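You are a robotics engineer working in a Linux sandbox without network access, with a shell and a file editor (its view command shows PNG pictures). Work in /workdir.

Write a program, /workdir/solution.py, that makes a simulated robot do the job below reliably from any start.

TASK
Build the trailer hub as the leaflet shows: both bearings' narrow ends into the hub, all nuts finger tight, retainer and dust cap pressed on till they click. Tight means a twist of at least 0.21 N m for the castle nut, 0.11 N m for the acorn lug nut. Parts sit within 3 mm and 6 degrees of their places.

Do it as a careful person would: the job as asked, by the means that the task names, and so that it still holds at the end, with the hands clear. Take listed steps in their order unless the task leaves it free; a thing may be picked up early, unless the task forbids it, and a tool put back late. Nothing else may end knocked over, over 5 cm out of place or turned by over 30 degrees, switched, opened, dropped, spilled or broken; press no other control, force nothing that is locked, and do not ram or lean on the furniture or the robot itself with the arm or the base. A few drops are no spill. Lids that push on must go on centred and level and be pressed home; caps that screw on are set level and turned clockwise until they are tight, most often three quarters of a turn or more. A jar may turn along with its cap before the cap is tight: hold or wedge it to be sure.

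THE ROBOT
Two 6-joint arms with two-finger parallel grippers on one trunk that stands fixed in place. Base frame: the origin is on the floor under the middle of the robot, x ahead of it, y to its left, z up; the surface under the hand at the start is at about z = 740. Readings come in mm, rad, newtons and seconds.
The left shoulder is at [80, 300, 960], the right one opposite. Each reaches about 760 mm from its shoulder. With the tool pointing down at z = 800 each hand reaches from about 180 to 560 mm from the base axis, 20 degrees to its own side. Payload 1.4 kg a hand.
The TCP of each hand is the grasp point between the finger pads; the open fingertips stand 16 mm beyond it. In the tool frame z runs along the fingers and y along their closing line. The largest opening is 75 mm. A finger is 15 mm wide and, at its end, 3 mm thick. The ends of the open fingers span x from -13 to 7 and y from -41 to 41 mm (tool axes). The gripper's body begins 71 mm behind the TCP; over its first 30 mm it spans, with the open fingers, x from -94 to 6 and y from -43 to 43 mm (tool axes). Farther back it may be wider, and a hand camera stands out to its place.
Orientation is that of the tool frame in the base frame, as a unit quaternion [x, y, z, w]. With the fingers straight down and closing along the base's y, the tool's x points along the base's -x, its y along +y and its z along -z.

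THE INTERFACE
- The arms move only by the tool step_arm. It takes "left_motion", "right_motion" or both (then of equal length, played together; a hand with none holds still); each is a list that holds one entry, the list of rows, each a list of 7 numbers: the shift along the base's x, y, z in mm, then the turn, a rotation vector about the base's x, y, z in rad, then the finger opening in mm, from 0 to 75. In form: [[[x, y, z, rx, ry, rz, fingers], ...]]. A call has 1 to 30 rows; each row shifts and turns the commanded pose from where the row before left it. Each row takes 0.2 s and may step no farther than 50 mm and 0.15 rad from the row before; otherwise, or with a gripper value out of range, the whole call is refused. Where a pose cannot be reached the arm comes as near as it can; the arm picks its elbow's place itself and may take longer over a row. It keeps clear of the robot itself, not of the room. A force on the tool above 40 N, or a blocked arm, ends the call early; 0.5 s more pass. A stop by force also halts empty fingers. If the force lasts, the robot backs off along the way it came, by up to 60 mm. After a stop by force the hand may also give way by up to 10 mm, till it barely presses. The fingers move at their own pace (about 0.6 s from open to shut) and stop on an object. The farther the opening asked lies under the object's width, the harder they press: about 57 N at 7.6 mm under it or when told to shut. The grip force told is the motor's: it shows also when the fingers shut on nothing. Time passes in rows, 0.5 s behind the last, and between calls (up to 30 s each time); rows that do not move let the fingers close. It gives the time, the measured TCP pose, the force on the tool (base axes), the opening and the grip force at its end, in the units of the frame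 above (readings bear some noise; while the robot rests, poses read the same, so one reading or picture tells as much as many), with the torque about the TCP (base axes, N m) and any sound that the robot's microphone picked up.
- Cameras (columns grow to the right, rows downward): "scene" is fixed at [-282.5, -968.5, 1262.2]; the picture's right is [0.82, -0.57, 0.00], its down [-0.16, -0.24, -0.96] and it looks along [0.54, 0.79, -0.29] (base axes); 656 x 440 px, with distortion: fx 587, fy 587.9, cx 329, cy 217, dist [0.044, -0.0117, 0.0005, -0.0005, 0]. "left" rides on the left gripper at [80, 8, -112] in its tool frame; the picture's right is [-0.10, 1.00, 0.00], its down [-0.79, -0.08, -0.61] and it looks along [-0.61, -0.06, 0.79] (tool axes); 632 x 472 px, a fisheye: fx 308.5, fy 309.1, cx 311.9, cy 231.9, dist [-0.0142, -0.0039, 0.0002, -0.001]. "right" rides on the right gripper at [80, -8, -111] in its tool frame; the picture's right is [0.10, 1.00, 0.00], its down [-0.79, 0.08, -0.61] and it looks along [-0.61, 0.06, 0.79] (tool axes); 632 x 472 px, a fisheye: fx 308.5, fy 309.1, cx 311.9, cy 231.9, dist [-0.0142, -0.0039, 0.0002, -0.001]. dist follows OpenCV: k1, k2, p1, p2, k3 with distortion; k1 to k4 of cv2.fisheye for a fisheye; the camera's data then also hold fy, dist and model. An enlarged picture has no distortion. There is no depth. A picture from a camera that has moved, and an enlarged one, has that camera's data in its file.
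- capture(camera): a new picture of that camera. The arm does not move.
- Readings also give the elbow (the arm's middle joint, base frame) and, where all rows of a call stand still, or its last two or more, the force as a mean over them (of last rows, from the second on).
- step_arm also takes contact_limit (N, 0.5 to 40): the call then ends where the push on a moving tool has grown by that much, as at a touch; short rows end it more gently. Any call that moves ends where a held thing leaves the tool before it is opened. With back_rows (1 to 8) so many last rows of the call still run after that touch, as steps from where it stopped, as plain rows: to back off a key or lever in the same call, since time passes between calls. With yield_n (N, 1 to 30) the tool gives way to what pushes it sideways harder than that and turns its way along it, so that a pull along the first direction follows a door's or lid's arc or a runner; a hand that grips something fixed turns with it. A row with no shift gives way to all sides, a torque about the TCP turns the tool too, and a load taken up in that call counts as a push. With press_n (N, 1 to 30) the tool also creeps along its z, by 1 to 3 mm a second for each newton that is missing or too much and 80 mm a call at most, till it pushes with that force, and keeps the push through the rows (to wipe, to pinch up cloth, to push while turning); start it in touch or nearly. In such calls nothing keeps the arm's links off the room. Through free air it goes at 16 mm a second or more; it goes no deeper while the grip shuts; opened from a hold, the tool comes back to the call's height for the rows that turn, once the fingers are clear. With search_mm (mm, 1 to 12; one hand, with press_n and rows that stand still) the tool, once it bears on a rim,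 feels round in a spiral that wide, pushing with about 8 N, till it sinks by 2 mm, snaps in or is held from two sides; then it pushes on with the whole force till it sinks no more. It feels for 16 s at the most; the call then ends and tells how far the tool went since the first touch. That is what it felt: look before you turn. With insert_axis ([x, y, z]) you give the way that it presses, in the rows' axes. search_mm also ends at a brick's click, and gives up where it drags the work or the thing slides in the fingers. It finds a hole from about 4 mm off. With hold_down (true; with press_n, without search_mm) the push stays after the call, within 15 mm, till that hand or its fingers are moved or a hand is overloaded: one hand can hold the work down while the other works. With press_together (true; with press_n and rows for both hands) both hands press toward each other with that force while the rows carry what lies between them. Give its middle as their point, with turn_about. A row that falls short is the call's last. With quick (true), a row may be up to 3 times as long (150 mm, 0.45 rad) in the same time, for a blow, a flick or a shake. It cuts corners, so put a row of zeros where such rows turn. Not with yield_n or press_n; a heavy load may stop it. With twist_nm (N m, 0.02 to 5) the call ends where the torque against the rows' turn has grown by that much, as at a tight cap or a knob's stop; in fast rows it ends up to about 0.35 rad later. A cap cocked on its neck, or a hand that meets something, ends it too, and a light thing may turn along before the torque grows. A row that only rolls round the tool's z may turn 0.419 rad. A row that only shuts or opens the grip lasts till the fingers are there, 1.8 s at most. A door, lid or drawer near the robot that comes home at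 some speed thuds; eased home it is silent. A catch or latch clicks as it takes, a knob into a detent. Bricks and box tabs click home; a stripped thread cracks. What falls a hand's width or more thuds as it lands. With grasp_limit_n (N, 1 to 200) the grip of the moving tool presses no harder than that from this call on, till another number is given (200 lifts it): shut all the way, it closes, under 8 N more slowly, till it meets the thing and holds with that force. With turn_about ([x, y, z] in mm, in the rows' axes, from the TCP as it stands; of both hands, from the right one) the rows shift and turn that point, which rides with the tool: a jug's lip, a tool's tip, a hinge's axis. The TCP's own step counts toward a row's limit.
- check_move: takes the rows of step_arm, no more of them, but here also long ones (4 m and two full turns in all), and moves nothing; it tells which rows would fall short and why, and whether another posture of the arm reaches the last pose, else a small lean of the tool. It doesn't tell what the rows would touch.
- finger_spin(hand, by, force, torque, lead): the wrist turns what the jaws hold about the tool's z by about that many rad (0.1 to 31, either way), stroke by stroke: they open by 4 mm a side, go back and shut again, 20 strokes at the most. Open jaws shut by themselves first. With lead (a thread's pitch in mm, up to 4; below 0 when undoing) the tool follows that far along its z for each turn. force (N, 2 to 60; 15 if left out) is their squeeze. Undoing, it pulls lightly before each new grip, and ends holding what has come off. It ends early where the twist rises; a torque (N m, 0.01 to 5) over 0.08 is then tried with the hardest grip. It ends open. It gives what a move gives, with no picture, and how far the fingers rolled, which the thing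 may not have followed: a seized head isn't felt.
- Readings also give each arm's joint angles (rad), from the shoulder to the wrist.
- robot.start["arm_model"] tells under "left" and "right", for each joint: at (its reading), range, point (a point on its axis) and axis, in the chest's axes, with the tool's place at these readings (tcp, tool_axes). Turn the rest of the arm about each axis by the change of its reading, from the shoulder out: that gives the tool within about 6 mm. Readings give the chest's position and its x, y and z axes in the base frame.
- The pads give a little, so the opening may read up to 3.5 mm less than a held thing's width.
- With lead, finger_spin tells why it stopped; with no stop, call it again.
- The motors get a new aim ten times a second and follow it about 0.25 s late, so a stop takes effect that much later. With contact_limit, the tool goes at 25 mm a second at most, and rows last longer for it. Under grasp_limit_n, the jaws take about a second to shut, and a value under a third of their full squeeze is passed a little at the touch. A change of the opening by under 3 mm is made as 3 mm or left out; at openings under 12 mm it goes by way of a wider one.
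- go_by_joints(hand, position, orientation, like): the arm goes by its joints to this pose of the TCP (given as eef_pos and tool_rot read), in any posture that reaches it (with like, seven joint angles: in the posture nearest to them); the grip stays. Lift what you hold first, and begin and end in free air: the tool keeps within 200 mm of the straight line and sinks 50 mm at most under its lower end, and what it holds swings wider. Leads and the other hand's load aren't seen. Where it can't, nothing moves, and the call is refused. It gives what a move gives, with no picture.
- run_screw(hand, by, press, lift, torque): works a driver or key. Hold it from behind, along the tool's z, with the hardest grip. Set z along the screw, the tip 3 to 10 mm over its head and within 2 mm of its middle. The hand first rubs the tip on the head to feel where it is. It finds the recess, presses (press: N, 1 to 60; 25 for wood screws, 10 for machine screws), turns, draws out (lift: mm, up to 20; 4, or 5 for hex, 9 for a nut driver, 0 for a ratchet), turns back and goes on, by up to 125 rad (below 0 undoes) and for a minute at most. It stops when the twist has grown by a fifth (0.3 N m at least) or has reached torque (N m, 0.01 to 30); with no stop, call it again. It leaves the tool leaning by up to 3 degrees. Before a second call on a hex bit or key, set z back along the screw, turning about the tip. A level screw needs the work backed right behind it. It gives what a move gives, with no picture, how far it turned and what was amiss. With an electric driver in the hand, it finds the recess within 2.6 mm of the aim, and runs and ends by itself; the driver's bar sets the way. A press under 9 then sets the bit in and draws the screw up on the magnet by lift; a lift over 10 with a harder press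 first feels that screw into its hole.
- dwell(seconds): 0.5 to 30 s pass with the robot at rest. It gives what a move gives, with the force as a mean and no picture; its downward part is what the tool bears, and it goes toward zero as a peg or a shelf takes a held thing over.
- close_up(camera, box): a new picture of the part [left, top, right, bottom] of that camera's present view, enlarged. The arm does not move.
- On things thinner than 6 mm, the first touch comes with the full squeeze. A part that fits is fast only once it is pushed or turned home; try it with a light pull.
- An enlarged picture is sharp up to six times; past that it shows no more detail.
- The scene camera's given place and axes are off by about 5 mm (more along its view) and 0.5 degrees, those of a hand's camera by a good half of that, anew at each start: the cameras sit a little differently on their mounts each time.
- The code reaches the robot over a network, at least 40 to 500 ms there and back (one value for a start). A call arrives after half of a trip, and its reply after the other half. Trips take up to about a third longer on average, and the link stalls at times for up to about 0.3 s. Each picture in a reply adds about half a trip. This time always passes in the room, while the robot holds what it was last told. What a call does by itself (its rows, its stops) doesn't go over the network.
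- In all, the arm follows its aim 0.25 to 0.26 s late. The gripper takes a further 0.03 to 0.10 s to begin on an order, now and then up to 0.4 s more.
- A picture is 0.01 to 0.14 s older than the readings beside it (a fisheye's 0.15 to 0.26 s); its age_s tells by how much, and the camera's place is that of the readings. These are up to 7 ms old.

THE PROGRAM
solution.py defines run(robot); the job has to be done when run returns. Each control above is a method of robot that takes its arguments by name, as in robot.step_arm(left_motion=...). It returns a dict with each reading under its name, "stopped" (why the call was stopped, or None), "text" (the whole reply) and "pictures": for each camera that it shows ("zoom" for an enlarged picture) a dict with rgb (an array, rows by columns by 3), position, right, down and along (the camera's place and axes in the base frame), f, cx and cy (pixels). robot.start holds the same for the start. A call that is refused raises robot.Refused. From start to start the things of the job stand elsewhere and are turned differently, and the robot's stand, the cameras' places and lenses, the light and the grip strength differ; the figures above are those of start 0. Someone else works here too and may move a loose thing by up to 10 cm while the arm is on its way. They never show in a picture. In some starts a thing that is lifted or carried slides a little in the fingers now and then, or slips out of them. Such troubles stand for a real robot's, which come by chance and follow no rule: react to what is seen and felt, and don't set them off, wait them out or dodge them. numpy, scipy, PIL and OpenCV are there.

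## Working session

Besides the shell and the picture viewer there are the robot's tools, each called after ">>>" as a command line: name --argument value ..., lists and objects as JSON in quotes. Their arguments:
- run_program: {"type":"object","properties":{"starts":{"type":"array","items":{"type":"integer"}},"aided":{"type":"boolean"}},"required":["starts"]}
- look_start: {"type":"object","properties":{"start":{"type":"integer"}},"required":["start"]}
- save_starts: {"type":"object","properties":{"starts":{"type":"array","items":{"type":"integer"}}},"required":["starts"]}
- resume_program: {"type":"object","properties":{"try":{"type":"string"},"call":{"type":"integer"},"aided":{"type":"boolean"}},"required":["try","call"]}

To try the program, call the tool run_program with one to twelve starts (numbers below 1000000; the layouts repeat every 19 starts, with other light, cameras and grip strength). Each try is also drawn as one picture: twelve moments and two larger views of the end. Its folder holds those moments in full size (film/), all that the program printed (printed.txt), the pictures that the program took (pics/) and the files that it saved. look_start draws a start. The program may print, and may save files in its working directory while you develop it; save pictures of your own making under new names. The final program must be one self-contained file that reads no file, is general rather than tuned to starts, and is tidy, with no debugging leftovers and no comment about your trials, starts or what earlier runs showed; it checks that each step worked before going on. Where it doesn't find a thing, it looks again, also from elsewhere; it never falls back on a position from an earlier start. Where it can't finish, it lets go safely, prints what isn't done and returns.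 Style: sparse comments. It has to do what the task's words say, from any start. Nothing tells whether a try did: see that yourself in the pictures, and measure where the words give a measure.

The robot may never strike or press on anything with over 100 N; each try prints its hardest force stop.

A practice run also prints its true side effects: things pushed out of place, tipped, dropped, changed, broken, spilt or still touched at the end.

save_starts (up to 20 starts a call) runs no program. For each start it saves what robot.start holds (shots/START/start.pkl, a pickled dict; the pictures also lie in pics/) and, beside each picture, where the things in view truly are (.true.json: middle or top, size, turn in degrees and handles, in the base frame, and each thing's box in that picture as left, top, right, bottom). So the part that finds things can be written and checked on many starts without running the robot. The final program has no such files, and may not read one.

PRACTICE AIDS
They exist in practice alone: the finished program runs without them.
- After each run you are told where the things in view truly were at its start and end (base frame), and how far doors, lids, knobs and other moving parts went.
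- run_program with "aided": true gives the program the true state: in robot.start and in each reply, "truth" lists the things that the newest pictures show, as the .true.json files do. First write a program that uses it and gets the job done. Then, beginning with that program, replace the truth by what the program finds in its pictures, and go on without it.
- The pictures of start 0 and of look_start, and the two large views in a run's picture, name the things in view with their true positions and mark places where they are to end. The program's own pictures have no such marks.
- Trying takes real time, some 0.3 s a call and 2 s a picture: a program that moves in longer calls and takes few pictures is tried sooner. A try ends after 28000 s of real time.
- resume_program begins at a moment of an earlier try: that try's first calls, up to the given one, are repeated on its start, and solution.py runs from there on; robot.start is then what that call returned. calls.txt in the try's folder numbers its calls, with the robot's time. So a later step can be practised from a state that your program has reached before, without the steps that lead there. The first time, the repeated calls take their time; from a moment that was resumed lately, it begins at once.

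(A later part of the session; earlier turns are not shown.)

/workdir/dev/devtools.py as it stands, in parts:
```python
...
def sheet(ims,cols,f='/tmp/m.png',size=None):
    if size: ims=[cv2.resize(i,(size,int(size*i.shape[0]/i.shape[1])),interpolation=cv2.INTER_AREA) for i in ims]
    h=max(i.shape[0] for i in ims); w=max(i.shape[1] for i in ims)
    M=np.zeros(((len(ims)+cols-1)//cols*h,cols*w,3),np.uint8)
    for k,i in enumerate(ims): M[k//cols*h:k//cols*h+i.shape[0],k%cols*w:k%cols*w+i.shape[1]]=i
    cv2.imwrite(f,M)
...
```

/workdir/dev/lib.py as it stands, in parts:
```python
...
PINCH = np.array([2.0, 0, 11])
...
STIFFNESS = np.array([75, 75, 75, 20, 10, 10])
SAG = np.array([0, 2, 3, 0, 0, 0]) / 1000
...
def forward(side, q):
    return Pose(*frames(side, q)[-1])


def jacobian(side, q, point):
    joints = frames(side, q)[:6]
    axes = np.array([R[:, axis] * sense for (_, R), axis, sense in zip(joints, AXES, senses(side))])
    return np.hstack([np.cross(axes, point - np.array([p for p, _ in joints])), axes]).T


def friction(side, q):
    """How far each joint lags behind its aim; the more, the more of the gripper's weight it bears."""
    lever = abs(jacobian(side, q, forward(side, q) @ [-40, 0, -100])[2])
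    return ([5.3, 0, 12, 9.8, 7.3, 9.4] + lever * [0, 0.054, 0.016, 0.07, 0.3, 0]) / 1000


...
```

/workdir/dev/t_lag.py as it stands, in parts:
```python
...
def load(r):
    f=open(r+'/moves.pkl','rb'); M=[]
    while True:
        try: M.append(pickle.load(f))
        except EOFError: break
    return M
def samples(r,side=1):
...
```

```bash
cd /workdir; cat > dev/t_lag2.py <<'E'
from t_lag import *
for r in sorted(glob.glob('/workdir/runs/049*')):
    S=samples(r); out=r[-7:]
    for j in range(6):
        x=S[(S[:,0]==j)&(S[:,6]<700)]
        if j in (0,5): A=np.c_[x[:,1],np.ones(len(x))]
        else: A=np.c_[x[:,1]*x[:,3]/x[:,3].mean(),np.ones(len(x)),(x[:,4]-x[:,4].mean())/100]
        f=least_squares(lambda p:A@p-x[:,2],np.zeros(A.shape[1]),loss='soft_l1',f_scale=3); e=f.fun
        big=x[:,5]>40
        out+=' |J%d %s ~%.1f/%.1f'%(j+1,np.round(f.x,0).astype(int),1.48*np.median(abs(e[~big])),1.48*np.median(abs(e[big])))
    print(out)
S=samples('/workdir/runs/049_start40')
for j in (1,2):
  x=S[(S[:,0]==j)&(S[:,6]<520)&(S[:,6]>280)]
  print('J',j+1); print('; '.join('%d %+d lag%d fr%d L%d d%d n%d'%(v[6],v[1],v[2],v[3],v[4],v[5],v[8]) for v in x))
E
cd dev; python3 t_lag2.py
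```

```text
start27 |J1 [ 4 -1] ~6.7/3.4 |J2 [22 -2  4] ~4.2/7.0 |J3 [12  0 -2] ~6.7/12.2 |J4 [13 -1  2] ~6.3/5.2 |J5 [9 0 7] ~1.8/3.6 |J6 [9 0] ~4.3/4.5
start32 |J1 [ 4 -3] ~3.3/4.0 |J2 [21 -2  5] ~3.9/5.2 |J3 [16  4 -2] ~5.8/7.4 |J4 [10 -7  4] ~7.0/8.1 |J5 [11  2  8] ~2.6/2.3 |J6 [9 0] ~2.7/2.4
start38 |J1 [ 4 -1] ~2.0/3.1 |J2 [22 -1  2] ~4.2/4.2 |J3 [16 -1 -2] ~6.9/6.2 |J4 [15  1  1] ~6.3/6.5 |J5 [11  2  6] ~3.9/1.7 |J6 [ 8 -1] ~3.7/3.4
start40 |J1 [ 5 -2] ~3.1/2.9 |J2 [22 -9  7] ~5.4/6.2 |J3 [11 10  1] ~12.9/9.0 |J4 [ 9 -5  9] ~8.1/7.3 |J5 [10  0  4] ~3.9/3.2 |J6 [10 -2] ~3.6/3.5
start42 |J1 [4 3] ~3.5/3.1 |J2 [21 -2  1] ~3.5/6.2 |J3 [16  1  3] ~4.9/5.9 |J4 [14  2 -3] ~4.7/5.4 |J5 [11  2  2] ~2.8/3.6 |J6 [8 2] ~3.4/4.8
start43 |J1 [5 0] ~2.7/2.6 |J2 [23 -2  4] ~4.4/3.6 |J3 [16  5 -3] ~6.6/5.2 |J4 [14 -5  1] ~8.1/5.0 |J5 [12 -1  4] ~3.2/2.4 |J6 [10 -1] ~3.1/3.1
start48 |J1 [5 1] ~3.4/3.2 |J2 [21  1  2] ~3.8/3.0 |J3 [17  0  0] ~4.7/4.3 |J4 [10 -3  6] ~4.4/4.0 |J5 [10  1  6] ~3.7/3.1 |J6 [8 3] ~3.8/4.2
start49 |J1 [ 5 -1] ~4.9/4.5 |J2 [23  0  6] ~5.3/6.0 |J3 [14  0 -9] ~8.4/10.2 |J4 [11 -1  9] ~5.3/5.3 |J5 [14  1  8] ~2.8/3.4 |J6 [10  0] ~3.7/4.6
J 2
289 -1 lag-20 fr17 L-331 d159 n12; 298 +1 lag14 fr23 L-428 d80 n5; 300 +1 lag16 fr23 L-431 d27 n5; 305 +1 lag24 fr23 L-428 d9 n5; 309 -1 lag-34 fr23 L-428 d64 n7; 316 +1 lag11 fr18 L-339 d13 n5; 324 -1 lag-27 fr18 L-339 d9 n3; 326 +1 lag7 fr18 L-338 d22 n5; 328 +1 lag7 fr18 L-340 d15 n3; 330 -1 lag-30 fr18 L-339 d4 n3; 331 -1 lag-30 fr18 L-338 d5 n3; 333 +1 lag11 fr18 L-341 d27 n5; 336 +1 lag9 fr18 L-341 d26 n5; 338 +1 lag11 fr18 L-342 d25 n5; 339 +1 lag10 fr18 L-341 d28 n5; 344 -1 lag-25 fr18 L-344 d98 n10; 358 +1 lag8 fr13 L-247 d94 n5; 360 +1 lag6 fr13 L-250 d41 n5; 365 +1 lag8 fr13 L-246 d20 n5; 369 -1 lag-24 fr13 L-249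 d119 n7; 374 +1 lag10 fr22 L-411 d522 n21; 376 +1 lag16 fr22 L-409 d40 n6; 378 +1 lag29 fr22 L-409 d9 n5; 379 +1 lag31 fr22 L-409 d7 n5; 384 -1 lag-35 fr22 L-413 d61 n7; 394 +1 lag15 fr20 L-381 d54 n5; 396 +1 lag12 fr20 L-383 d24 n5; 397 -1 lag-20 fr20 L-383 d4 n3; 398 +1 lag16 fr20 L-383 d16 n5; 432 -1 lag-30 fr19 L-352 d33 n7; 440 +1 lag11 fr24 L-459 d77 n5; 442 +1 lag13 fr24 L-462 d26 n5; 446 +1 lag8 fr24 L-460 d16 n3; 447 +1 lag18 fr24 L-460 d12 n5; 452 -1 lag-50 fr25 L-463 d40 n7; 463 +1 lag15 fr22 L-421 d37 n6; 465 +1 lag31 fr22 L-422 d8 n5; 469 -1 lag-40 fr23 L-425 d60 n7; 475 +1 lag7 fr22 L-411 d61 n5; 477 +1 lag11 fr22 L-413 d27 n5; 480 +1 lag10 fr22 L-411 d25 n5; 485 -1 lag-38 fr22 L-413 d60 n7; 488 -1 lag-40 fr22 L-414 d28 n6; 496 +1 lag11 fr21 L-401 d49 n6; 502 -1 lag-38 fr21 L-406 d67 n7; 506 +1 lag6 fr21 L-397 d73 n5; 508 +1 lag10 fr21 L-397 d27 n5; 513 +1 lag12 fr21 L-395 d19 n5; 518 -1 lag-40 fr21 L-397 d60 n7
J 3
289 -1 lag-15 fr15 L-232 d205 n12; 298 -1 lag-6 fr15 L-247 d17 n5; 300 -1 lag-3 fr15 L-246 d16 n5; 303 +1 lag21 fr15 L-244 d8 n3; 309 -1 lag-13 fr16 L-255 d48 n7; 316 +1 lag19 fr16 L-270 d33 n5; 326 +1 lag20 fr16 L-266 d47 n5; 336 +1 lag22 fr16 L-256 d29 n5; 338 +1 lag20 fr16 L-250 d30 n5; 339 +1 lag19 fr15 L-242 d30 n5; 344 -1 lag-11 fr16 L-270 d202 n10; 355 +1 lag23 fr14 L-176 d559 n18; 358 +1 lag20 fr14 L-155 d27 n5; 360 -1 lag10 fr14 L-151 d11 n5; 362 +1 lag20 fr14 L-149 d5 n3; 369 -1 lag-10 fr14 L-173 d46 n7; 374 -1 lag-3 fr15 L-220 d879 n21; 376 +1 lag18 fr15 L-211 d40 n6; 379 -1 lag13 fr15 L-209 d10 n5; 384 -1 lag-4 fr15 L-224 d68 n7; 394 +1 lag14 fr15 L-249 d49 n5; 396 +1 lag17 fr15 L-245 d4 n5; 432 -1 lag-10 fr16 L-267 d127 n7; 438 -1 lag-5 fr16 L-267 d308 n24; 440 -1 lag-4 fr16 L-260 d33 n5; 444 -1 lag8 fr16 L-257 d5 n3; 446 -1 lag8 fr16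 L-255 d4 n3; 452 -1 lag11 fr16 L-263 d78 n7; 455 -1 lag-8 fr16 L-267 d64 n6; 461 +1 lag26 fr15 L-245 d344 n11; 463 +1 lag28 fr15 L-236 d30 n6; 465 -1 lag16 fr15 L-235 d14 n5; 469 -1 lag5 fr16 L-251 d82 n7; 473 +1 lag30 fr15 L-248 d133 n11; 485 -1 lag-1 fr15 L-245 d60 n7; 488 -1 lag-3 fr16 L-252 d62 n6; 494 +1 lag25 fr15 L-240 d157 n9; 496 +1 lag29 fr15 L-229 d27 n6; 497 -1 lag6 fr15 L-229 d4 n5; 502 -1 lag3 fr15 L-247 d76 n7; 504 +1 lag26 fr15 L-248 d105 n8; 506 -1 lag0 fr15 L-236 d18 n5; 510 -1 lag4 fr15 L-230 d4 n3; 518 -1 lag-1 fr15 L-241 d60 n7
```

```bash
cd /workdir; cat > dev/t_lag3.py <<'E'
from t_lag import *
for r in ['40','32','48']:
    M=[m for m in load('/workdir/runs/049_start'+r) if m['side']==1 and not m['adrift'] and m['t']<560 and m['held']!='hub']
    T=[];D=[]
    for m in M:
        q=m['read']; J=jacobian(1,q,forward(1,q).p); J=J*np.array([1e-3]*3+[1]*3)[:,None]
        T.append(J.T@np.r_[m['force'],m['torque']]); D.append((m['aims'][-1]-q)*1e3)
    T=np.array(T);D=np.array(D); out=r
    for j in range(6):
        A=np.c_[D[:,j],np.ones(len(D))]; f=least_squares(lambda p:A@p+T[:,j]*1e3,[50,0],loss='soft_l1',f_scale=50)
        out+=' |J%d K%.1f c%.1f res %.1f mrad'%(j+1,f.x[0],f.x[1]/f.x[0],1.48*np.median(abs(f.fun))/f.x[0])
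    print(out)
    if r=='40':
        for m,t,d in zip(M,T,D):
            if 280<m['t']<470 and len(m['aims'])>4: print('%.0f'%m['t'],d.round(),(-t*1e3/STIFFNESS).round(),m['held'])
print(M[-1]['text'])
E
cd dev; python3 t_lag3.py | sed -e 's/\. / /g' -e 's/  */ /g'
```

```text
40 |J1 K17.6 c2.9 res 11.0 mrad |J2 K12.7 c-5.0 res 30.7 mrad |J3 K32.1 c-8.8 res 14.1 mrad |J4 K-3.1 c44.4 res -114.2 mrad |J5 K0.5 c-15.9 res 199.1 mrad |J6 K2.7 c0.9 res 14.7 mrad
281 [ -4 17 -22 27 30 -26.] [ -8 -2 -8 -20 25 4.] grease seal
290 [ -0 -23 -19 13 0 -0.] [ 2 -14 -13 -6 -39 3.] None
296 [ 1 14 18 -14 8 -15.] [ 3 1 0 -2 -9 3.] None
310 [ 0 -36 -16 11 0 2.] [ 4 -13 -11 -11 -6 3.] inner bearing
315 [ -9 5 17 -15 -9 -15.] [-1 3 5 6 4 -2.] inner bearing
345 [ 2 -28 -14 11 2 2.] [-3 -7 -8 -7 13 -2.] None
355 [ 5 4 21 -14 13 -18.] [ 4 5 5 5 -28 4.] None
370 [ -2 -27 -13 14 0 2.] [ 2 -6 -5 -2 -5 4.] lug nut
375 [ 5 8 -6 8 6 12.] [ 1 -4 -10 -26 -3 3.] lug nut
377 [ 1 15 16 -7 11 9.] [ 2 3 3 5 -1 2.] lug nut
384 [ 1 -38 -7 8 0 2.] [-0 -6 -3 3 -2 1.] None
392 [ -6 10 19 -13 -9 -11.] [-1 6 3 -6 0 -4.] None
432 [ 0 -32 -13 11 0 -0.] [ 1 -7 -7 -7 -2 1.] None
438 [ 4 17 -8 -9 -7 -12.] [ 1 -6 -11 -28 -3 -3.] None
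452 [ 1 -52 8 -7 0 2.] [ -2 -13 -10 -11 8 -4.] outer bearing
455 [ 0 -44 -12 11 0 1.] [ 2 -14 -10 -10 -5 1.] outer bearing
462 [ -7 -45 24 -18 9 11.] [ 2 -2 9 33 -9 5.] outer bearing
464 [ -7 13 26 -42 4 9.] [-3 25 14 2 15 1.] outer bearing
470 [ 2 -42 2 1 2 2.] [ 4 -3 -0 6 -11 1.] None
32 |J1 K6.5 c7.4 res 33.6 mrad |J2 K6.8 c-25.7 res 65.1 mrad |J3 K31.0 c-9.4 res 14.0 mrad |J4 K-10.0 c21.5 res -35.8 mrad |J5 K2.6 c-3.0 res 36.0 mrad |J6 K1.7 c-3.3 res 30.0 mrad
48 |J1 K15.3 c-2.7 res 14.3 mrad |J2 K12.0 c-0.1 res 34.1 mrad |J3 K39.5 c-1.3 res 9.8 mrad |J4 K-5.2 c18.0 res -70.3 mrad |J5 K-0.0 c-148.2 res -2224.7 mrad |J6 K3.6 c-2.9 res 11.0 mrad
time_s: 557.8
left_eef_pos: [445.4, 251.8, 930.9]
left_tool_rot: [-0.443, 0.893, -0.047, 0.058]
left_ft_force: [0.0, 0.2, -3.1]
left_mean force: [-0.3, -0.13, -2.59]
left_ft_torque: [-0.01, -0.01, -0.02]
left_gripper_width: 40.5
left_gripper_force: 54.5
left_joint angles: [0.021, 0.415, 0.0, 1.517, 1.063, 1.543, 0.944]
left_elbow: [186.0, 297.2, 1202.0]
right_eef_pos: [344.1, -449.6, 1180.9]
right_tool_rot: [0.202, 0.839, -0.119, 0.49]
right_ft_force: [-0.9, 0.6, 0.1]
right_mean force: [-0.02, -0.14, 0.08]
right_ft_torque: [-0.04, 0.03, 0.03]
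right_gripper_width: 75.1
right_gripper_force: 0.1
right_joint angles: [-0.492, -0.393, 0.0, 1.648, 0.829, 1.555, -0.01]
right_elbow: [-11.0, -262.3, 1204.0]
left joints allow a turn about the tool's z of: [3.142, -1.047]
chest position: [-0.1, 0.1, 960.1]
chest axes: [[1.0, 0.0, 0.0], [0.0, 1.0, 0.0], [0.0, 0.0, 1.0]]
```

```bash
cd /workdir; cat > dev/t_lag4.py <<'E'
from t_lag import *
def seq(r,side=1):
    out=[]
    for m in load(r):
        if m['side']!=side or m['adrift'] or m['held']=='hub' or m['t']>620: continue
        A=np.vstack([m['aim0'],m['aims']])
        if len(A)<3 or abs(A[-1]-A[-2]).max()>1e-9: continue
        q=m['read']; fr=friction(side,q)*1e3; lever=jacobian(side,q,forward(side,q)@[-40,0,-100])[2]
        s=np.zeros(6); v=np.zeros(6)
        for j in range(6):
            d=np.diff(A[:,j]); d=d[abs(d)>1e-4]
            if len(d) and abs(q[j]-m['before'][j])>0.004 and np.sign(d[-1])==np.sign(q[j]-m['before'][j]) and (np.sign(d)==np.sign(d[-1])).all(): s[j]=np.sign(d[-1]); v[j]=abs(d[-1])*1e3
        out.append(dict(q=q,s=s,v=v,fr=fr,L=lever,lag=(A[-1]-q+SAG)*1e3,n=len(A),t=m['t'],d=abs(q-m['before'])*1e3))
    return out
R=[seq(r) for r in sorted(glob.glob('/workdir/runs/049*')+glob.glob('/workdir/runs/048*')) if __import__('os').path.exists(r+'/moves.pkl')]
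pickle.dump(R,open('/tmp/lagseq.pkl','wb'))
for j in range(6):
    X=np.array([(m['s'][j],m['fr'][j],m['L'][j],m['v'][j],m['lag'][j],m['n'],m['q'][2],m['d'][j]) for S in R for m in S if m['s'][j]])
    s,fr,L,v,lag,n,el,d=X.T
    out='J%d n%d'%(j+1,len(X))
    for lo,hi in ((0,5),(5,10),(10,20),(20,35),(35,60),(60,200)):
        k=(v>=lo)&(v<hi)&(n>3)
        if k.sum()>8: e=(lag*s-fr)[k]; out+=' | v%d: %.1f~%.1f(%d)'%(lo,np.median(e),1.48*np.median(abs(e-np.median(e))),k.sum())
    k=n==3; e=(lag*s-fr)[k]; out+=' | settle %.1f~%.1f'%(np.median(e),1.48*np.median(abs(e-np.median(e))))
    print(out)
    out='   offset by elbow'
    for lo,hi in ((0,.7),(.7,.9),(.9,1.1),(1.1,1.4),(1.4,1.8),(1.8,3)):
        k=(el>=lo)&(el<hi)
        if k.sum()>8: e=(lag-fr*s)[k]; out+=' | %.1f: %.1f~%.1f(%d)'%(lo,np.median(e),1.48*np.median(abs(e-np.median(e))),k.sum())
    print(out)
E
cd dev; python3 t_lag4.py
```

```text
J1 n638 | v0: -1.2~2.5(89) | v5: -0.4~3.4(89) | v10: 0.3~3.0(97) | v20: -0.4~3.0(145) | v35: -1.5~3.8(173) | settle -1.6~5.1
   offset by elbow | 0.7: -1.1~3.7(31) | 0.9: 0.6~3.7(54) | 1.1: -0.8~2.9(169) | 1.4: -0.1~3.7(251) | 1.8: 0.0~3.5(125)
J2 n1114 | v0: -1.6~5.5(134) | v5: 1.5~5.4(231) | v10: 1.6~6.0(254) | v20: 0.2~5.9(177) | v35: -1.7~6.0(234) | v60: -1.3~10.9(18) | settle 1.4~6.1
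   offset by elbow | 0.0: -13.3~8.1(17) | 0.7: -2.0~8.6(46) | 0.9: -0.3~6.3(83) | 1.1: -2.0~5.8(283) | 1.4: -0.6~5.9(443) | 1.8: 0.7~5.3(242)
J3 n987 | v0: -4.8~7.5(69) | v5: -2.3~5.3(128) | v10: 0.1~6.6(305) | v20: -0.8~7.5(173) | v35: 1.0~6.6(221) | v60: 0.3~6.2(44) | settle -3.0~12.5
   offset by elbow | 0.0: 18.3~18.5(18) | 0.7: -0.6~9.3(45) | 0.9: -0.3~9.6(78) | 1.1: 1.9~7.7(262) | 1.4: 1.0~6.4(402) | 1.8: 0.9~4.8(182)
J4 n1103 | v0: -3.4~8.1(57) | v5: -0.5~5.5(77) | v10: 0.5~6.7(230) | v20: 1.6~6.6(310) | v35: 0.2~6.0(230) | v60: 1.0~6.5(62) | settle -0.6~6.0
   offset by elbow | 0.0: -15.4~18.6(15) | 0.7: 1.5~6.8(47) | 0.9: -0.9~6.2(81) | 1.1: -2.0~6.3(289) | 1.4: -1.3~5.8(465) | 1.8: -0.8~6.0(206)
J5 n629 | v0: -0.3~3.5(134) | v5: 0.1~2.7(74) | v10: 1.1~3.4(87) | v20: 1.0~3.3(92) | v35: 1.0~4.6(69) | v60: 2.6~3.8(26) | settle 0.7~3.8
   offset by elbow | 0.7: 2.2~2.6(33) | 0.9: -0.0~4.3(51) | 1.1: 1.2~2.6(150) | 1.4: 0.7~3.6(281) | 1.8: 0.6~3.3(108)
J6 n710 | v0: -2.9~3.0(159) | v5: -0.3~3.6(35) | v10: -1.1~3.7(71) | v20: 0.6~4.5(45) | v35: 1.2~3.3(59) | v60: 1.8~3.4(199) | settle -0.7~3.1
   offset by elbow | 0.7: 0.0~2.6(35) | 0.9: 2.1~4.0(60) | 1.1: 0.1~3.5(175) | 1.4: 0.7~4.0(302) | 1.8: -0.1~4.3(131)
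```

```bash
cd /workdir; cat > dev/t_lag5.py <<'E'
from t_lag import *
R=pickle.load(open('/tmp/lagseq.pkl','rb'))
for S in R:
    for m in S: m['J']=jacobian(1,m['q'],forward(1,m['q'])@PINCH)[:3]/1e3
def ev(g,cross,decay,clip=12,gl=np.zeros(6),gfast=1):
    E=[];E2=[]
    for S in R:
        T=np.zeros((2,6)); last=None
        for m in S:
            k=(m['s']<0).astype(int); j=np.arange(6); on=m['s']!=0
            if last is not None: T*=np.exp(-decay*np.linalg.norm((m['q']-last)[1:4]))
            last=m['q']
            e=(m['lag']-m['s']*m['fr']-gl*m['L']/100-T[k,j])*on
            if m['d'][1:4].max()<120 and on[1:4].any(): E.append(np.linalg.norm(m['J']@e)); E2.append(abs(e[1]) if on[1] else np.nan)
            u=np.clip(e,-clip,clip)*g*(gfast if m['d'][1:4].max()>120 else 1)
            T[k,j]+=u; T[1-k,j]+=cross*u
    return np.percentile(E,[50,75,90]).round(2),np.nanpercentile(E2,[50,75,90]).round(1)
print(ev(0,0,0))
for g in (.1,.2,.35,.5):
    for cross in (0,.5,1):
        print(g,cross,*[ev(g,cross,d) for d in (0,1)])
E
cd dev; python3 t_lag5.py | sed -e 's/array//g'
```

```text
(([2.15, 3.39, 5.27]), ([ 4.5,  7.6, 11.2]))
0.1 0 (([1.75, 3.01, 4.6 ]), ([3.5, 6.3, 9.6])) (([1.96, 3.13, 4.97]), ([ 3.9,  7. , 10.6]))
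0.1 0.5 (([1.73, 2.91, 4.72]), ([3.5, 6.2, 9.3])) (([1.97, 3.1 , 4.97]), ([ 3.8,  7. , 10.5]))
0.1 1 (([1.81, 2.9 , 4.78]), ([3.4, 6.2, 9.3])) (([1.98, 3.11, 4.9 ]), ([ 3.8,  6.9, 10.4]))
0.2 0 (([1.69, 3.  , 4.61]), ([3.3, 6. , 9.3])) (([1.9 , 3.07, 4.77]), ([ 3.5,  6.6, 10.1]))
0.2 0.5 (([1.64, 2.95, 4.55]), ([3.3, 5.8, 9.1])) (([1.85, 2.98, 4.68]), ([3.4, 6.6, 9.9]))
0.2 1 (([1.73, 3.04, 4.65]), ([3.3, 6.1, 9.6])) (([1.85, 2.99, 4.69]), ([ 3.5,  6.4, 10. ]))
0.35 0 (([1.74, 3.11, 4.7 ]), ([3.1, 6. , 9.3])) (([1.76, 2.98, 4.63]), ([3.3, 6.2, 9.4]))
0.35 0.5 (([1.66, 3.03, 4.72]), ([3.2, 5.9, 9.4])) (([1.71, 2.98, 4.58]), ([3.3, 6.1, 9.5]))
0.35 1 (([1.75, 3.11, 4.73]), ([3.3, 6.1, 9.8])) (([1.77, 3.05, 4.67]), ([3.3, 6.3, 9.8]))
0.5 0 (([1.73, 3.15, 5.06]), ([3. , 6.2, 9.5])) (([1.76, 2.99, 4.65]), ([3.2, 6.2, 9.4]))
0.5 0.5 (([1.67, 3.01, 5.  ]), ([3.1, 6.1, 9.8])) (([1.64, 2.96, 4.58]), ([3. , 6.1, 9.3]))
0.5 1 (([1.78, 3.26, 4.97]), ([ 3.2,  6.2, 10.2])) (([1.75, 3.05, 4.75]), ([3.1, 6.3, 9.8]))
```

```bash
cd /workdir; awk '$1>=410 && $1<=600' runs/049_start48/log.txt | grep -v -E "settle|travel|SAVED" | cut -c1-170 | sed -e 's/  */ /g' -e 's/toolx.*//' | head -120
```

```text
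 410.3 inspect hub height 59.45 seat 57.50 [-0.67 1.19 59.45] tilt 0.14 0.85
 410.3 STEP 3 outer bearing
 416.0 see outer bearing (array([ 0.29, -8.46, 6.03]), 1.0) 0.77
 418.1 see outer bearing (array([ 0.15, -0.11, 1. ]), 1.0) 0.77
 426.2 gripping, miss [-0.03 0.31 0.7 ]
 429.8 lifted outer bearing w 41.00 54.70
 429.8 feel outer bearing [ 0.09 -0.05 -1.27] [ 0.87 -0.37 -0.22] 0.82 w 41.00
 434.8 feel outer bearing [ 0.18 -0.06 -0.16] [ 0.17 0.15 -0.04] 0.77 w 41.00
 434.8 hub [-0.36 1.57 0.64] tilt 0.21 spun 0.03 0.87
 434.8 align [-1.43 0.38 8.91] 0.42
 434.8 cmp outer bearing rel [ -0.37 0.49 168.51] true [448.0, 251.0, 908.0] tilt 180 hub [([451.0, 250.0, 834.0], 6.0)] 
 440.5 feel outer bearing [-0.17 0.03 0.21] [-0.16 0. 0.04] 0.76 w 41.00
 440.5 hub [-0.08 1.91 0.99] tilt 0.20 spun 0.23 0.88
 440.5 align [-0.05 -1.11 -0.43] 0.31
 440.5 cmp outer bearing rel [ 1.05 -1.13 159.17] true [450.0, 249.0, 899.0] tilt 180 hub [([451.0, 250.0, 834.0], 6.0)] 
 442.6 sink [ -1.52 2.3 134.76] [-0.3 0.3 1.1]
 443.6 feel outer bearing [ 0.01 -0.08 -0.04] [ 0.1 -0.13 -0.03] 0.64 w 41.00
 443.6 hub [0.05 1.81 1.07] tilt 0.21 spun -0.19 0.83
 443.6 align [-2.61 0.72 1.35] 0.73
 443.6 cmp outer bearing rel [ -1.33 0.62 142.54] true [447.0, 251.0, 882.0] tilt 180 hub [([451.0, 250.0, 834.0], 6.0)] 
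 446.7 feel outer bearing [-0.08 0.09 0.08] [-0.14 -0.08 0.03] 0.67 w 41.00
 446.7 hub [0.1 1.1 1.04] tilt 0.21 spun -0.07 0.84
 446.7 align [-0.06 0.47 0.82] 0.09
 446.7 cmp outer bearing rel [ 1.11 0.31 142.02] true [450.0, 251.0, 881.0] tilt 180 hub [([451.0, 250.0, 834.0], 6.0)] 
 450.4 sink [ -0.41 0.22 122.92] [-0.8 -0.4 2.6]
 451.3 feel outer bearing [-0.46 -0.03 0.07] [-0.31 -1.85 0.05] 0.48 w 41.00
 451.3 hub [0.11 1.26 1.06] tilt 0.19 spun 0.03 0.81
 451.3 entered [ 0.44 -0.85 123.63] height 124.16 tilt 0.61
 451.3 cmp outer bearing rel [ 1.11 -0.47 130.92] true [450.0, 250.0, 870.0] tilt 180 hub [([451.0, 250.0, 834.0], 6.0)] 
 459.9 hub [-2.82 1.41 17.91] tilt 0.25 spun -1.07 0.70
 459.9 inspect outer bearing height 118.52 seat 117.70 [ 1.69 -1.32 117. ] tilt 0.17 0.75
 459.9 STEP 4 washer
 465.4 see washer (array([ 2.69, -7.39, 6.57]), 0.9) 0.91
 467.5 see washer (array([0.43, 0.67, 1.1 ]), 1.0) 0.87
 478.5 gripping, miss [-3.68 -0.85 -4.18]
 482.1 lifted washer w 34.80 55.10
 482.1 feel washer [ 0.7 0.96 -0.22] [ 0.74 -0.49 -0.32] 0.87 w 34.80
 487.3 feel washer [-0.1 -0.11 0.33] [-0.04 0.2 0.02] 0.91 w 34.80
 487.3 hub [ 0.31 -0.03 0.25] tilt 0.24 spun -1.70 0.76
 487.3 align [-1.43 1.1 9.68] 0.43
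 487.3 cmp washer rel [ -0.43 1.39 163.43] true [447.0, 250.0, 903.0] tilt 0 hub [([451.0, 249.0, 834.0], 3.0)] 
 491.8 feel washer [-0.03 -0.01 0.06] [-0.01 0.03 0.01] 0.82 w 34.80
 491.8 hub [ 0.62 -0.81 0.95] tilt 0.21 spun 0.00 0.76
 491.8 align [-0.5 0.38 -0.71] 0.28
 491.8 cmp washer rel [ 0.43 0.68 153.04] true [448.0, 250.0, 893.0] tilt 0 hub [([451.0, 249.0, 834.0], 3.0)] 
 495.4 sink [ -1.18 0.86 146. ] [-1.4 -0.4 5. ]
 500.4 wriggled [ -0.05 0.68 146.46] [ 1.1 -1.3 4. ]
 502.0 sink [ 0.57 0.59 146.69] [-2. -0.7 3.2]
 507.2 wriggled [ 1.81 1.24 144.63] [ 3.6 -1.3 0.7]
 508.9 sink [ 2.03 0.89 143.99] [-2.5 -0.5 2.6]
 513.9 wriggled [ 2.11 0.73 143.26] [ 1.7 -0.6 4. ]
 514.9 feel washer [ 0.41 0.12 -0.68] [-0.24 -0.3 0.1 ] 0.62 w 34.80
 514.9 hub [ 0.83 -0.15 0.76] tilt 0.23 spun 0.10 0.79
 514.9 entered [ 1.36 -0.26 144.63] height 145.24 tilt 0.25
 514.9 cmp washer rel [ 1.94 0.27 146.07] true [450.0, 249.0, 885.0] tilt 0 hub [([451.0, 249.0, 834.0], 3.0)] 
 517.1 sink [ 1.13 0.68 143.55] [-3.1 0.1 4.8]
 522.2 wriggled [ 0.99 0.3 143.92] [2.5 1.1 4.7]
 523.8 sink [ 1.3 -0.03 143.66] [-4.6 0.6 4.6]
 528.8 wriggled [ 1.71 -0.06 145. ] [ 2.6 -0.2 5.2]
 530.4 sink [ 1.37 -0.51 144.62] [-2.9 0.1 3.8]
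 535.4 wriggled [ 2.23 -0.33 145.23] [ 1.9 -1.4 3.7]
 539.7 hub [ 0.15 -1.71 1.53] tilt 0.09 spun -0.28 0.74
 539.7 inspect washer height 141.16 seat 132.20 [ 0.54 0.44 141.12] tilt 12.22 0.66
 539.7 TROUBLE washer 0 the washer sits askew ['fit', 'judge']
 544.1 see washer (array([-2.04, 1.64, -1.08]), 14.2) 0.74
 546.2 see washer (array([ 1.98, -0.81, 1.57]), 14.6) 0.73
 554.3 gripping, miss [-0.96 1.28 1.6 ]
 557.8 lifted washer w 40.50 54.50
 557.8 TROUBLE washer 1 missed the washer ['fit', 'fetch', 'take']
 562.5 hub [-0.01 -2.8 2.28] tilt 0.27 spun -0.04 0.75
 562.5 inspect washer height 141.91 seat 132.20 [ 0.34 0.26 141.61] tilt 9.07 0.64
 562.5 hub [ 0.11 -2.74 2.25] tilt 0.33 spun 0.01 0.76
 562.5 inspect washer height 141.05 seat 132.20 [ 0.89 0.5 140.28] tilt 9.10 0.66
 562.5 TROUBLE washer 2 the washer sits askew ['fit', 'judge']
 568.7 see washer (array([-1.07, -2.17, 2.7 ]), 12.8) 0.69
 571.1 see washer (array([ 0.69, 2.9 , -0.96]), 13.5) 0.78
 578.3 gripping, miss [0.81 0.46 1.6 ]
 581.9 lifted washer w 41.00 55.40
 581.9 TROUBLE washer 3 missed the washer ['fit', 'fetch', 'take']
 586.3 hub [ 1.11 0.67 -0.98] tilt 0.12 spun 0.06 0.73
 588.6 hub [ 0.27 -2.55 1.47] tilt 0.08 spun -0.18 0.73
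 593.0 hub [-0.87 -1.03 0.53] tilt 0.16 spun 0.28 0.73
 596.0 hub [0.11 0.1 1.35] tilt 0.23 spun -0.00 0.73
```

```bash
cd /workdir; awk '$1>=315 && $1<=498' runs/049_start32/log.txt | grep -v -E "settle|SAVED|feel|  stand" | cut -c1-170 | sed -e 's/  */ /g' -e 's/toolx.*//' -e 's/hub \[.*//' | head -90
```

```text
 315.2 inspect grease seal height 58.54 seat 57.40 [ 0.03 0.36 58.61] tilt 1.02 0.79
 315.2 STEP 1 inner bearing
 315.2 travel left [321.61 78.49 804.1 ] attempts 6 n 37
 321.1 see inner bearing (array([ 7.85, 12.67, -15.43]), 2.1) 0.05
 321.1 TROUBLE inner bearing 0 cannot find the inner bearing ['fit', 'fetch', 'take', 'see']
 324.5 travel left [323.65 67.07 967.37] attempts 0 n 31
 328.8 fix stand [-3. 0.28 0.06] 0.56
 328.8 found inner bearing [266.98 106.28 747.3 ] tilt 0.00 148.66
 328.8 travel left [266.86 107.19 804.1 ] attempts 0 n 43
 335.9 see inner bearing (array([ 1.23, -5.73, 1.43]), 0.6) 0.71
 337.9 see inner bearing (array([ 0.34, -0.09, 0.03]), 0.4) 0.69
 345.9 gripping, miss [ 2.44 -0.29 1.09]
 349.3 lifted inner bearing w 41.40 54.00
 349.3 travel left [453.24 104.54 923.43] attempts 2 n 43
 355.3 align [-3.71 0.05 7.71] 0.97
 355.3 cmp inner bearing rel [ -3.81 -0.07 167.31] true [446.0, 100.0, 905.0] tilt 1 
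 360.6 align [-1.14 1.86 -0.42] 0.66
 360.6 cmp inner bearing rel [ -1.21 1.89 159.18] true [449.0, 102.0, 897.0] tilt 1 
 362.6 sink [ -1.33 -0.99 134.1 ] [0.3 0.3 0.2]
 363.6 align [-1.74 2.04 -0.28] 1.25
 363.6 cmp inner bearing rel [ -1.45 2.02 140.91] true [448.0, 102.0, 879.0] tilt 1 
 367.4 align [-1.68 1.39 -0.19] 1.04
 367.4 cmp inner bearing rel [ -1.52 1.61 141.01] true [448.0, 101.0, 879.0] tilt 1 
 371.3 align [-0.44 0.96 -0.07] 1.00
 371.3 cmp inner bearing rel [ -0.39 1.06 141.12] true [450.0, 101.0, 879.0] tilt 1 
 374.3 entered [ -0.03 0.09 123.94] height 123.99 tilt 1.26
 374.3 cmp inner bearing rel [ -0.47 0.46 131.24] true [450.0, 100.0, 869.0] tilt 1 
 376.3 sink [ -0.14 -1.01 108.46] [0.2 0. 0. ]
 377.9 sink [ 1.21 0.09 94.46] [-0.6 0. 0.5]
 379.4 sink [ 0.74 -1.2 80.39] [-1. -0.3 -0.2]
 384.4 inspect inner bearing height 72.41 seat 67.80 [-3.77 2.6 75.69] tilt 3.95 0.49
 384.4 TROUBLE inner bearing 1 the inner bearing sits askew ['fit', 'judge']
 384.4 travel left [452.63 105.82 874.57] attempts 0 n 7
 387.1 see inner bearing (array([ 3.27, -1.03, -4.13]), 0.3) 0.63
 387.1 travel left [451.79 105.85 874.53] attempts 0 n 10
 389.7 see inner bearing (array([ 3.34, -2.1 , -2.7 ]), 0.8) 0.68
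 391.7 see inner bearing (array([ 0.73, -0.36, -0.79]), 0.4) 0.68
 399.4 gripping, miss [-0.74 0.81 2.16]
 403.6 lifted inner bearing w 41.80 53.90
 403.6 travel left [451.4 105.52 923.19] attempts 0 n 5
 405.8 align [-0.94 1.68 10.28] 0.78
 405.8 cmp inner bearing rel [ -1.03 2.44 169.88] true [449.0, 101.0, 907.0] tilt 0 
 411.2 align [-0.94 0.5 -0.81] 0.30
 411.2 cmp inner bearing rel [ -1.05 0.64 158.79] true [449.0, 100.0, 897.0] tilt 0 
 413.2 sink [ -1.65 0.66 135.5 ] [ 0.5 -1.3 -0.2]
 414.1 align [-3.5 1.89 0.55] 0.75
 414.1 cmp inner bearing rel [ -3.2 1.85 141.75] true [447.0, 102.0, 880.0] tilt 0 
 418.2 align [-0.55 -0.09 -0.67] 0.36
 418.2 cmp inner bearing rel [ -0.72 0.16 140.53] true [449.0, 100.0, 879.0] tilt 0 
 421.8 sink [ 0.61 -1.2 116.46] [-0.6 0.2 -0.1]
 422.7 entered [ -0.24 -0.2 116.05] height 116.09 tilt 1.19
 422.7 cmp inner bearing rel [ -0.43 0.25 123.34] true [450.0, 100.0, 861.0] tilt 0 
 424.8 sink [ 0.4 -1.21 101.21] [ 0.8 -0.1 0.3]
 426.4 sink [ 1.04 -0.4 86.32] [-0.6 0.3 -0.1]
 427.7 sink [ 0.14 -0.91 75.69] [ 0.8 -0.9 -0.6]
 432.7 inspect inner bearing height 71.88 seat 67.80 [-3.31 2.34 74.81] tilt 3.18 0.53
 432.7 TROUBLE inner bearing 2 the inner bearing sits askew ['fit', 'judge']
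 432.7 travel left [453.06 105.94 874.03] attempts 0 n 15
 436.3 see inner bearing (array([ 2.85, -0.85, -2.89]), 0.9) 0.62
 438.3 see inner bearing (array([-0.4 , -1.02, 1.68]), 0.2) 0.55
 446.2 gripping, miss [1.87 0.74 2.13]
 450.5 lifted inner bearing w 41.80 53.50
 450.5 travel left [454. 104.13 922.8 ] attempts 0 n 14
 453.4 align [-1.55 -3.48 8.87] 0.53
 453.4 cmp inner bearing rel [ -1.43 -3.55 168.47] true [448.0, 96.0, 906.0] tilt 0 
 458.8 align [-1.96 1.46 -3.04] 1.25
 458.8 cmp inner bearing rel [ -2.85 2.23 156.55] true [449.0, 101.0, 895.0] tilt 2 
 464.2 align [ 2.34 -1.62 1.88] 0.85
 464.2 cmp inner bearing rel [ 3.72 -2.39 161.48] true [451.0, 99.0, 896.0] tilt 1 
 469.4 align [-0.41 1.92 -2.71] 0.78
 469.4 cmp inner bearing rel [ 0.31 1.81 156.89] true [450.0, 102.0, 894.0] tilt 1 
 474.6 align [-0.74 0.29 -0.93] 0.23
 474.6 cmp inner bearing rel [ -0.45 0.51 158.67] true [449.0, 100.0, 896.0] tilt 0 
 476.7 sink [ 0.79 -0.79 136.03] [ 3.4 -2. 0.3]
 477.6 align [-0.93 0.26 1.29] 0.52
 477.6 cmp inner bearing rel [ 0.13 0.33 142.49] true [449.0, 100.0, 880.0] tilt 0 
 480.3 align [-1.48 0.31 -2.56] 0.57
 480.3 cmp inner bearing rel [ 0.66 0.05 138.63] true [449.0, 100.0, 878.0] tilt 0 
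 483.1 align [-0.42 0.32 0.76] 0.27
 483.1 cmp inner bearing rel [ 0.18 0.56 141.96] true [450.0, 100.0, 880.0] tilt 0 
 486.0 entered [ -0.64 0.8 125.28] height 124.41 tilt 1.06
 486.0 cmp inner bearing rel [ 1.5 -0.03 132.57] true [450.0, 100.0, 872.0] tilt 0 
 488.1 sink [ 1.04 -0.75 110.09] [ 0. -1. -0.3]
 489.6 sink [ 1.62 -1.02 96.79] [ 3.2 -1.4 -0.6]
 491.1 sink [ 2.13 -1.25 80.99] [ 4.4 -1.8 -0.8]
 492.2 sink [ 2.45 -1.4 76.07] [ 3.6 -2.2 -0.8]
 497.2 inspect inner bearing height 67.30 seat 67.80 [-0.71 0.91 67.76] tilt 4.51 0.51
 497.2 STEP 2 hub
 497.2 restage lug nut [483.81 161.25 760.81] [(5.0, 'left')] rests [0. 0.07 0.13 0.2 0.27 0.33]
 497.2 travel left [472.64 171.9 818.27] attempts 40 n 69
```

```bash
cd /workdir; python3 - <<'E'
import glob,re,cv2,sys
sys.path.insert(0,'dev')
from devtools import sheet
import pickle
r='runs/049_start32'
for f in sorted(glob.glob(r+'/raw/*.pkl')):
    d=pickle.load(open(f,'rb'))
    if any(abs(d['t']-t)<0.3 for t in (384.4,432.7,497.2)): print(f,d['t'])
E
ls runs/049_start32/tr | grep -n -i inner | tr '\n' ' '
```

```text
runs/049_start32/raw/078.pkl 384.4
runs/049_start32/raw/088.pkl 432.7
runs/049_start32/raw/101.pkl 497.2
31:031_innerbearing.jpg 77:077_innerbearing.jpg 79:079_innerbearing.jpg 80:080_innerbearing.jpg 81:081_innerbearing.jpg 82:082_innerbearing.jpg 83:083_innerbearing.jpg 85:085_innerbearing.jpg 87:087_innerbearing.jpg 89:089_innerbearing.jpg 91:091_innerbearing.jpg 93:093_innerbearing.jpg 96:096_innerbearing.jpg 97:097_innerbearing.jpg 98:098_innerbearing.jpg 99:099_innerbearing.jpg 100:100_innerbearing.jpg 101:101_innerbearing.jpg 103:103_innerbearing.jpg 105:105_innerbearing.jpg 107:107_innerbearing.jpg 109:109_innerbearing.jpg 110:110_innerbearing.jpg 113:113_innerbearing.jpg 114:114_innerbearing.jpg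 115:115_innerbearing.jpg 116:116_innerbearing.jpg 117:117_innerbearing.jpg 119:119_innerbearing.jpg 121:121_innerbearing.jpg 123:123_innerbearing.jpg 125:125_innerbearing.jpg 127:127_innerbearing.jpg 129:129_innerbearing.jpg 131:131_innerbearing.jpg 133:133_innerbearing.jpg 136:136_innerbearing.jpg 
```

```bash
cd /workdir; python3 - <<'E'
import glob,re,cv2,sys,pickle,numpy as np
sys.path.insert(0,'dev')
from devtools import sheet
r='runs/049_start32'
ims=[cv2.imread(r+'/tr/%03d_innerbearing.jpg'%k) for k in (96,113,136)]
d=pickle.load(open(r+'/raw/078.pkl','rb')); ims.append(cv2.resize(d['data']['rgb'][:,:,::-1],(340,340)))
sheet(ims,4)
E
```

```text
(no output)
```

View /tmp/m.png

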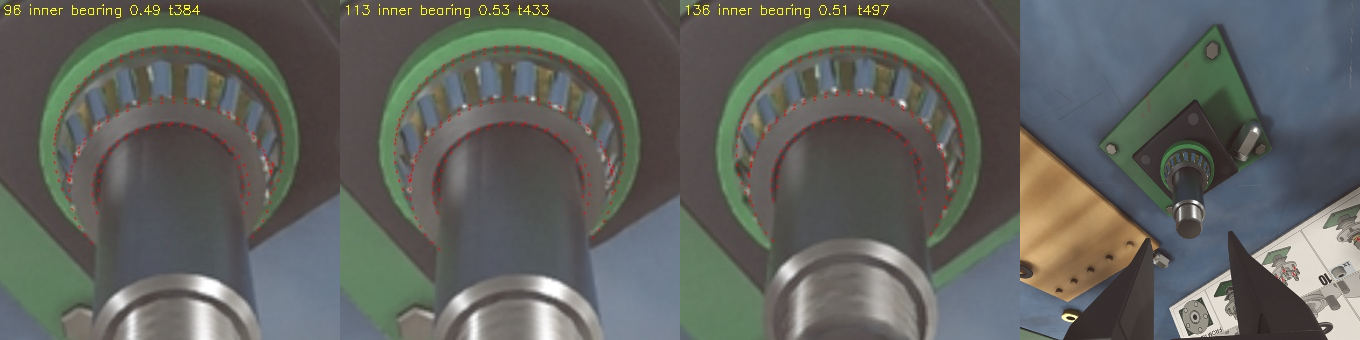

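```bash
cd /workdir; grep -E "found|leaflet|TROUBLE|fix" runs/049_start42/log.txt | cut -c1-130 | sed -e 's/  */ /g' | head -40; python3 - <<'E'
import glob,pickle
r='runs/049_start42'; last=None
for f in sorted(glob.glob(r+'/raw/*.pkl')):
    d=pickle.load(open(f,'rb'))
    for t in d['truth'] or []:
        if 'bearing' in t['name'] and t['tilt']<100 and t['centre']!=last: print(f[-7:],d['t'],t['centre'],t['tilt']); last=t['centre']
E
ls runs/049_start42
```

```text
 153.0 leaflet [783. 395. 0.] 0.00 238.00
 161.5 fix board [-5.62 -1.66 -4.72] 0.67
 161.5 found lug nut [317.78 -48.56 749.96] tilt 90.36 77.99
 161.5 found outer bearing [386.82 -27.6 757.3 ] tilt 0.00 174.15
 161.5 found lug nut [362.12 197.59 750.83] tilt 93.29 111.89
 168.4 fix board [ 0.43 -3.96 -0.93] 0.67
 168.4 found lug nut [629.41 -26.2 750.75] tilt 93.02 79.59
 168.4 found lug nut [492.38 89.63 760.59] tilt 92.47 91.89
 168.4 found washer [470.29 -40.73 759.45] tilt 0.00 143.52
 168.4 found inner bearing [648.82 99.48 747.3 ] tilt 0.00 99.95
 175.2 fix board [-1.38 -1.55 -0.18] 0.75
 178.3 fix board [-1.46 -2.17 -1.92] 0.76
 190.3 fix board [1.76 0.02 1.91] 0.70
 190.3 found lug nut [620.72 322.93 750.9 ] tilt 93.53 90.34
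 190.3 found castle nut [607.51 221.8 748.1 ] tilt 0.00 129.51
 197.1 fix stand [-4.54 0.84 -1.58] 0.61
 197.1 found dust cap [360.84 576.35 758. ] tilt 0.00 218.71
 197.1 found grease seal [484.17 410.77 744.8 ] tilt 0.00 253.09
 202.3 fix stand [-1.4 0.42 -0.89] 0.67
 202.3 found retainer [583.71 394.2 747.3 ] tilt 0.00 133.83
 280.0 TROUBLE inner bearing 0 cannot find the inner bearing ['fit', 'fetch', 'take', 'see']
 286.6 fix board [ 0.6 -0.97 3.84] 0.65
 286.6 found inner bearing [726.48 37. 747.3 ] tilt 0.00 187.10
 322.1 TROUBLE inner bearing 1 cannot get at the inner bearing ['fit', 'fetch', 'shift']
 329.2 TROUBLE inner bearing 2 cannot get at the inner bearing ['fit', 'fetch', 'shift']
 334.8 TROUBLE inner bearing 3 cannot get at the inner bearing ['fit', 'fetch', 'shift']
 340.1 TROUBLE inner bearing 4 cannot get at the inner bearing ['fit', 'fetch', 'shift']
 345.6 TROUBLE inner bearing 5 cannot get at the inner bearing ['fit', 'fetch', 'shift']
 345.6 TROUBLE inner bearing 6 cannot get at the inner bearing ['fit', 'fetch', 'shift']
 345.6 TROUBLE inner bearing 7 cannot get at the inner bearing ['fit', 'fetch', 'shift']
 import traceback; log('TROUBLE', step.kind.name, self.setbacks, trouble, [f.name for f in traceback.extract_tb(again.__traceba
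001.pkl 11.8 [665.0, 105.0, 747.0] 0
062.pkl 280.0 [737.0, 43.0, 747.0] 0
calls.txt
film
film.png
log.txt
moves.pkl
pics
printed.txt
raw
solution.py
step0.state
surveyed.state
tr
trouble1.state
trouble2.state
trouble3.state
trouble4.state
trouble5.state
trouble6.state
trouble7.state
trouble8.state
```

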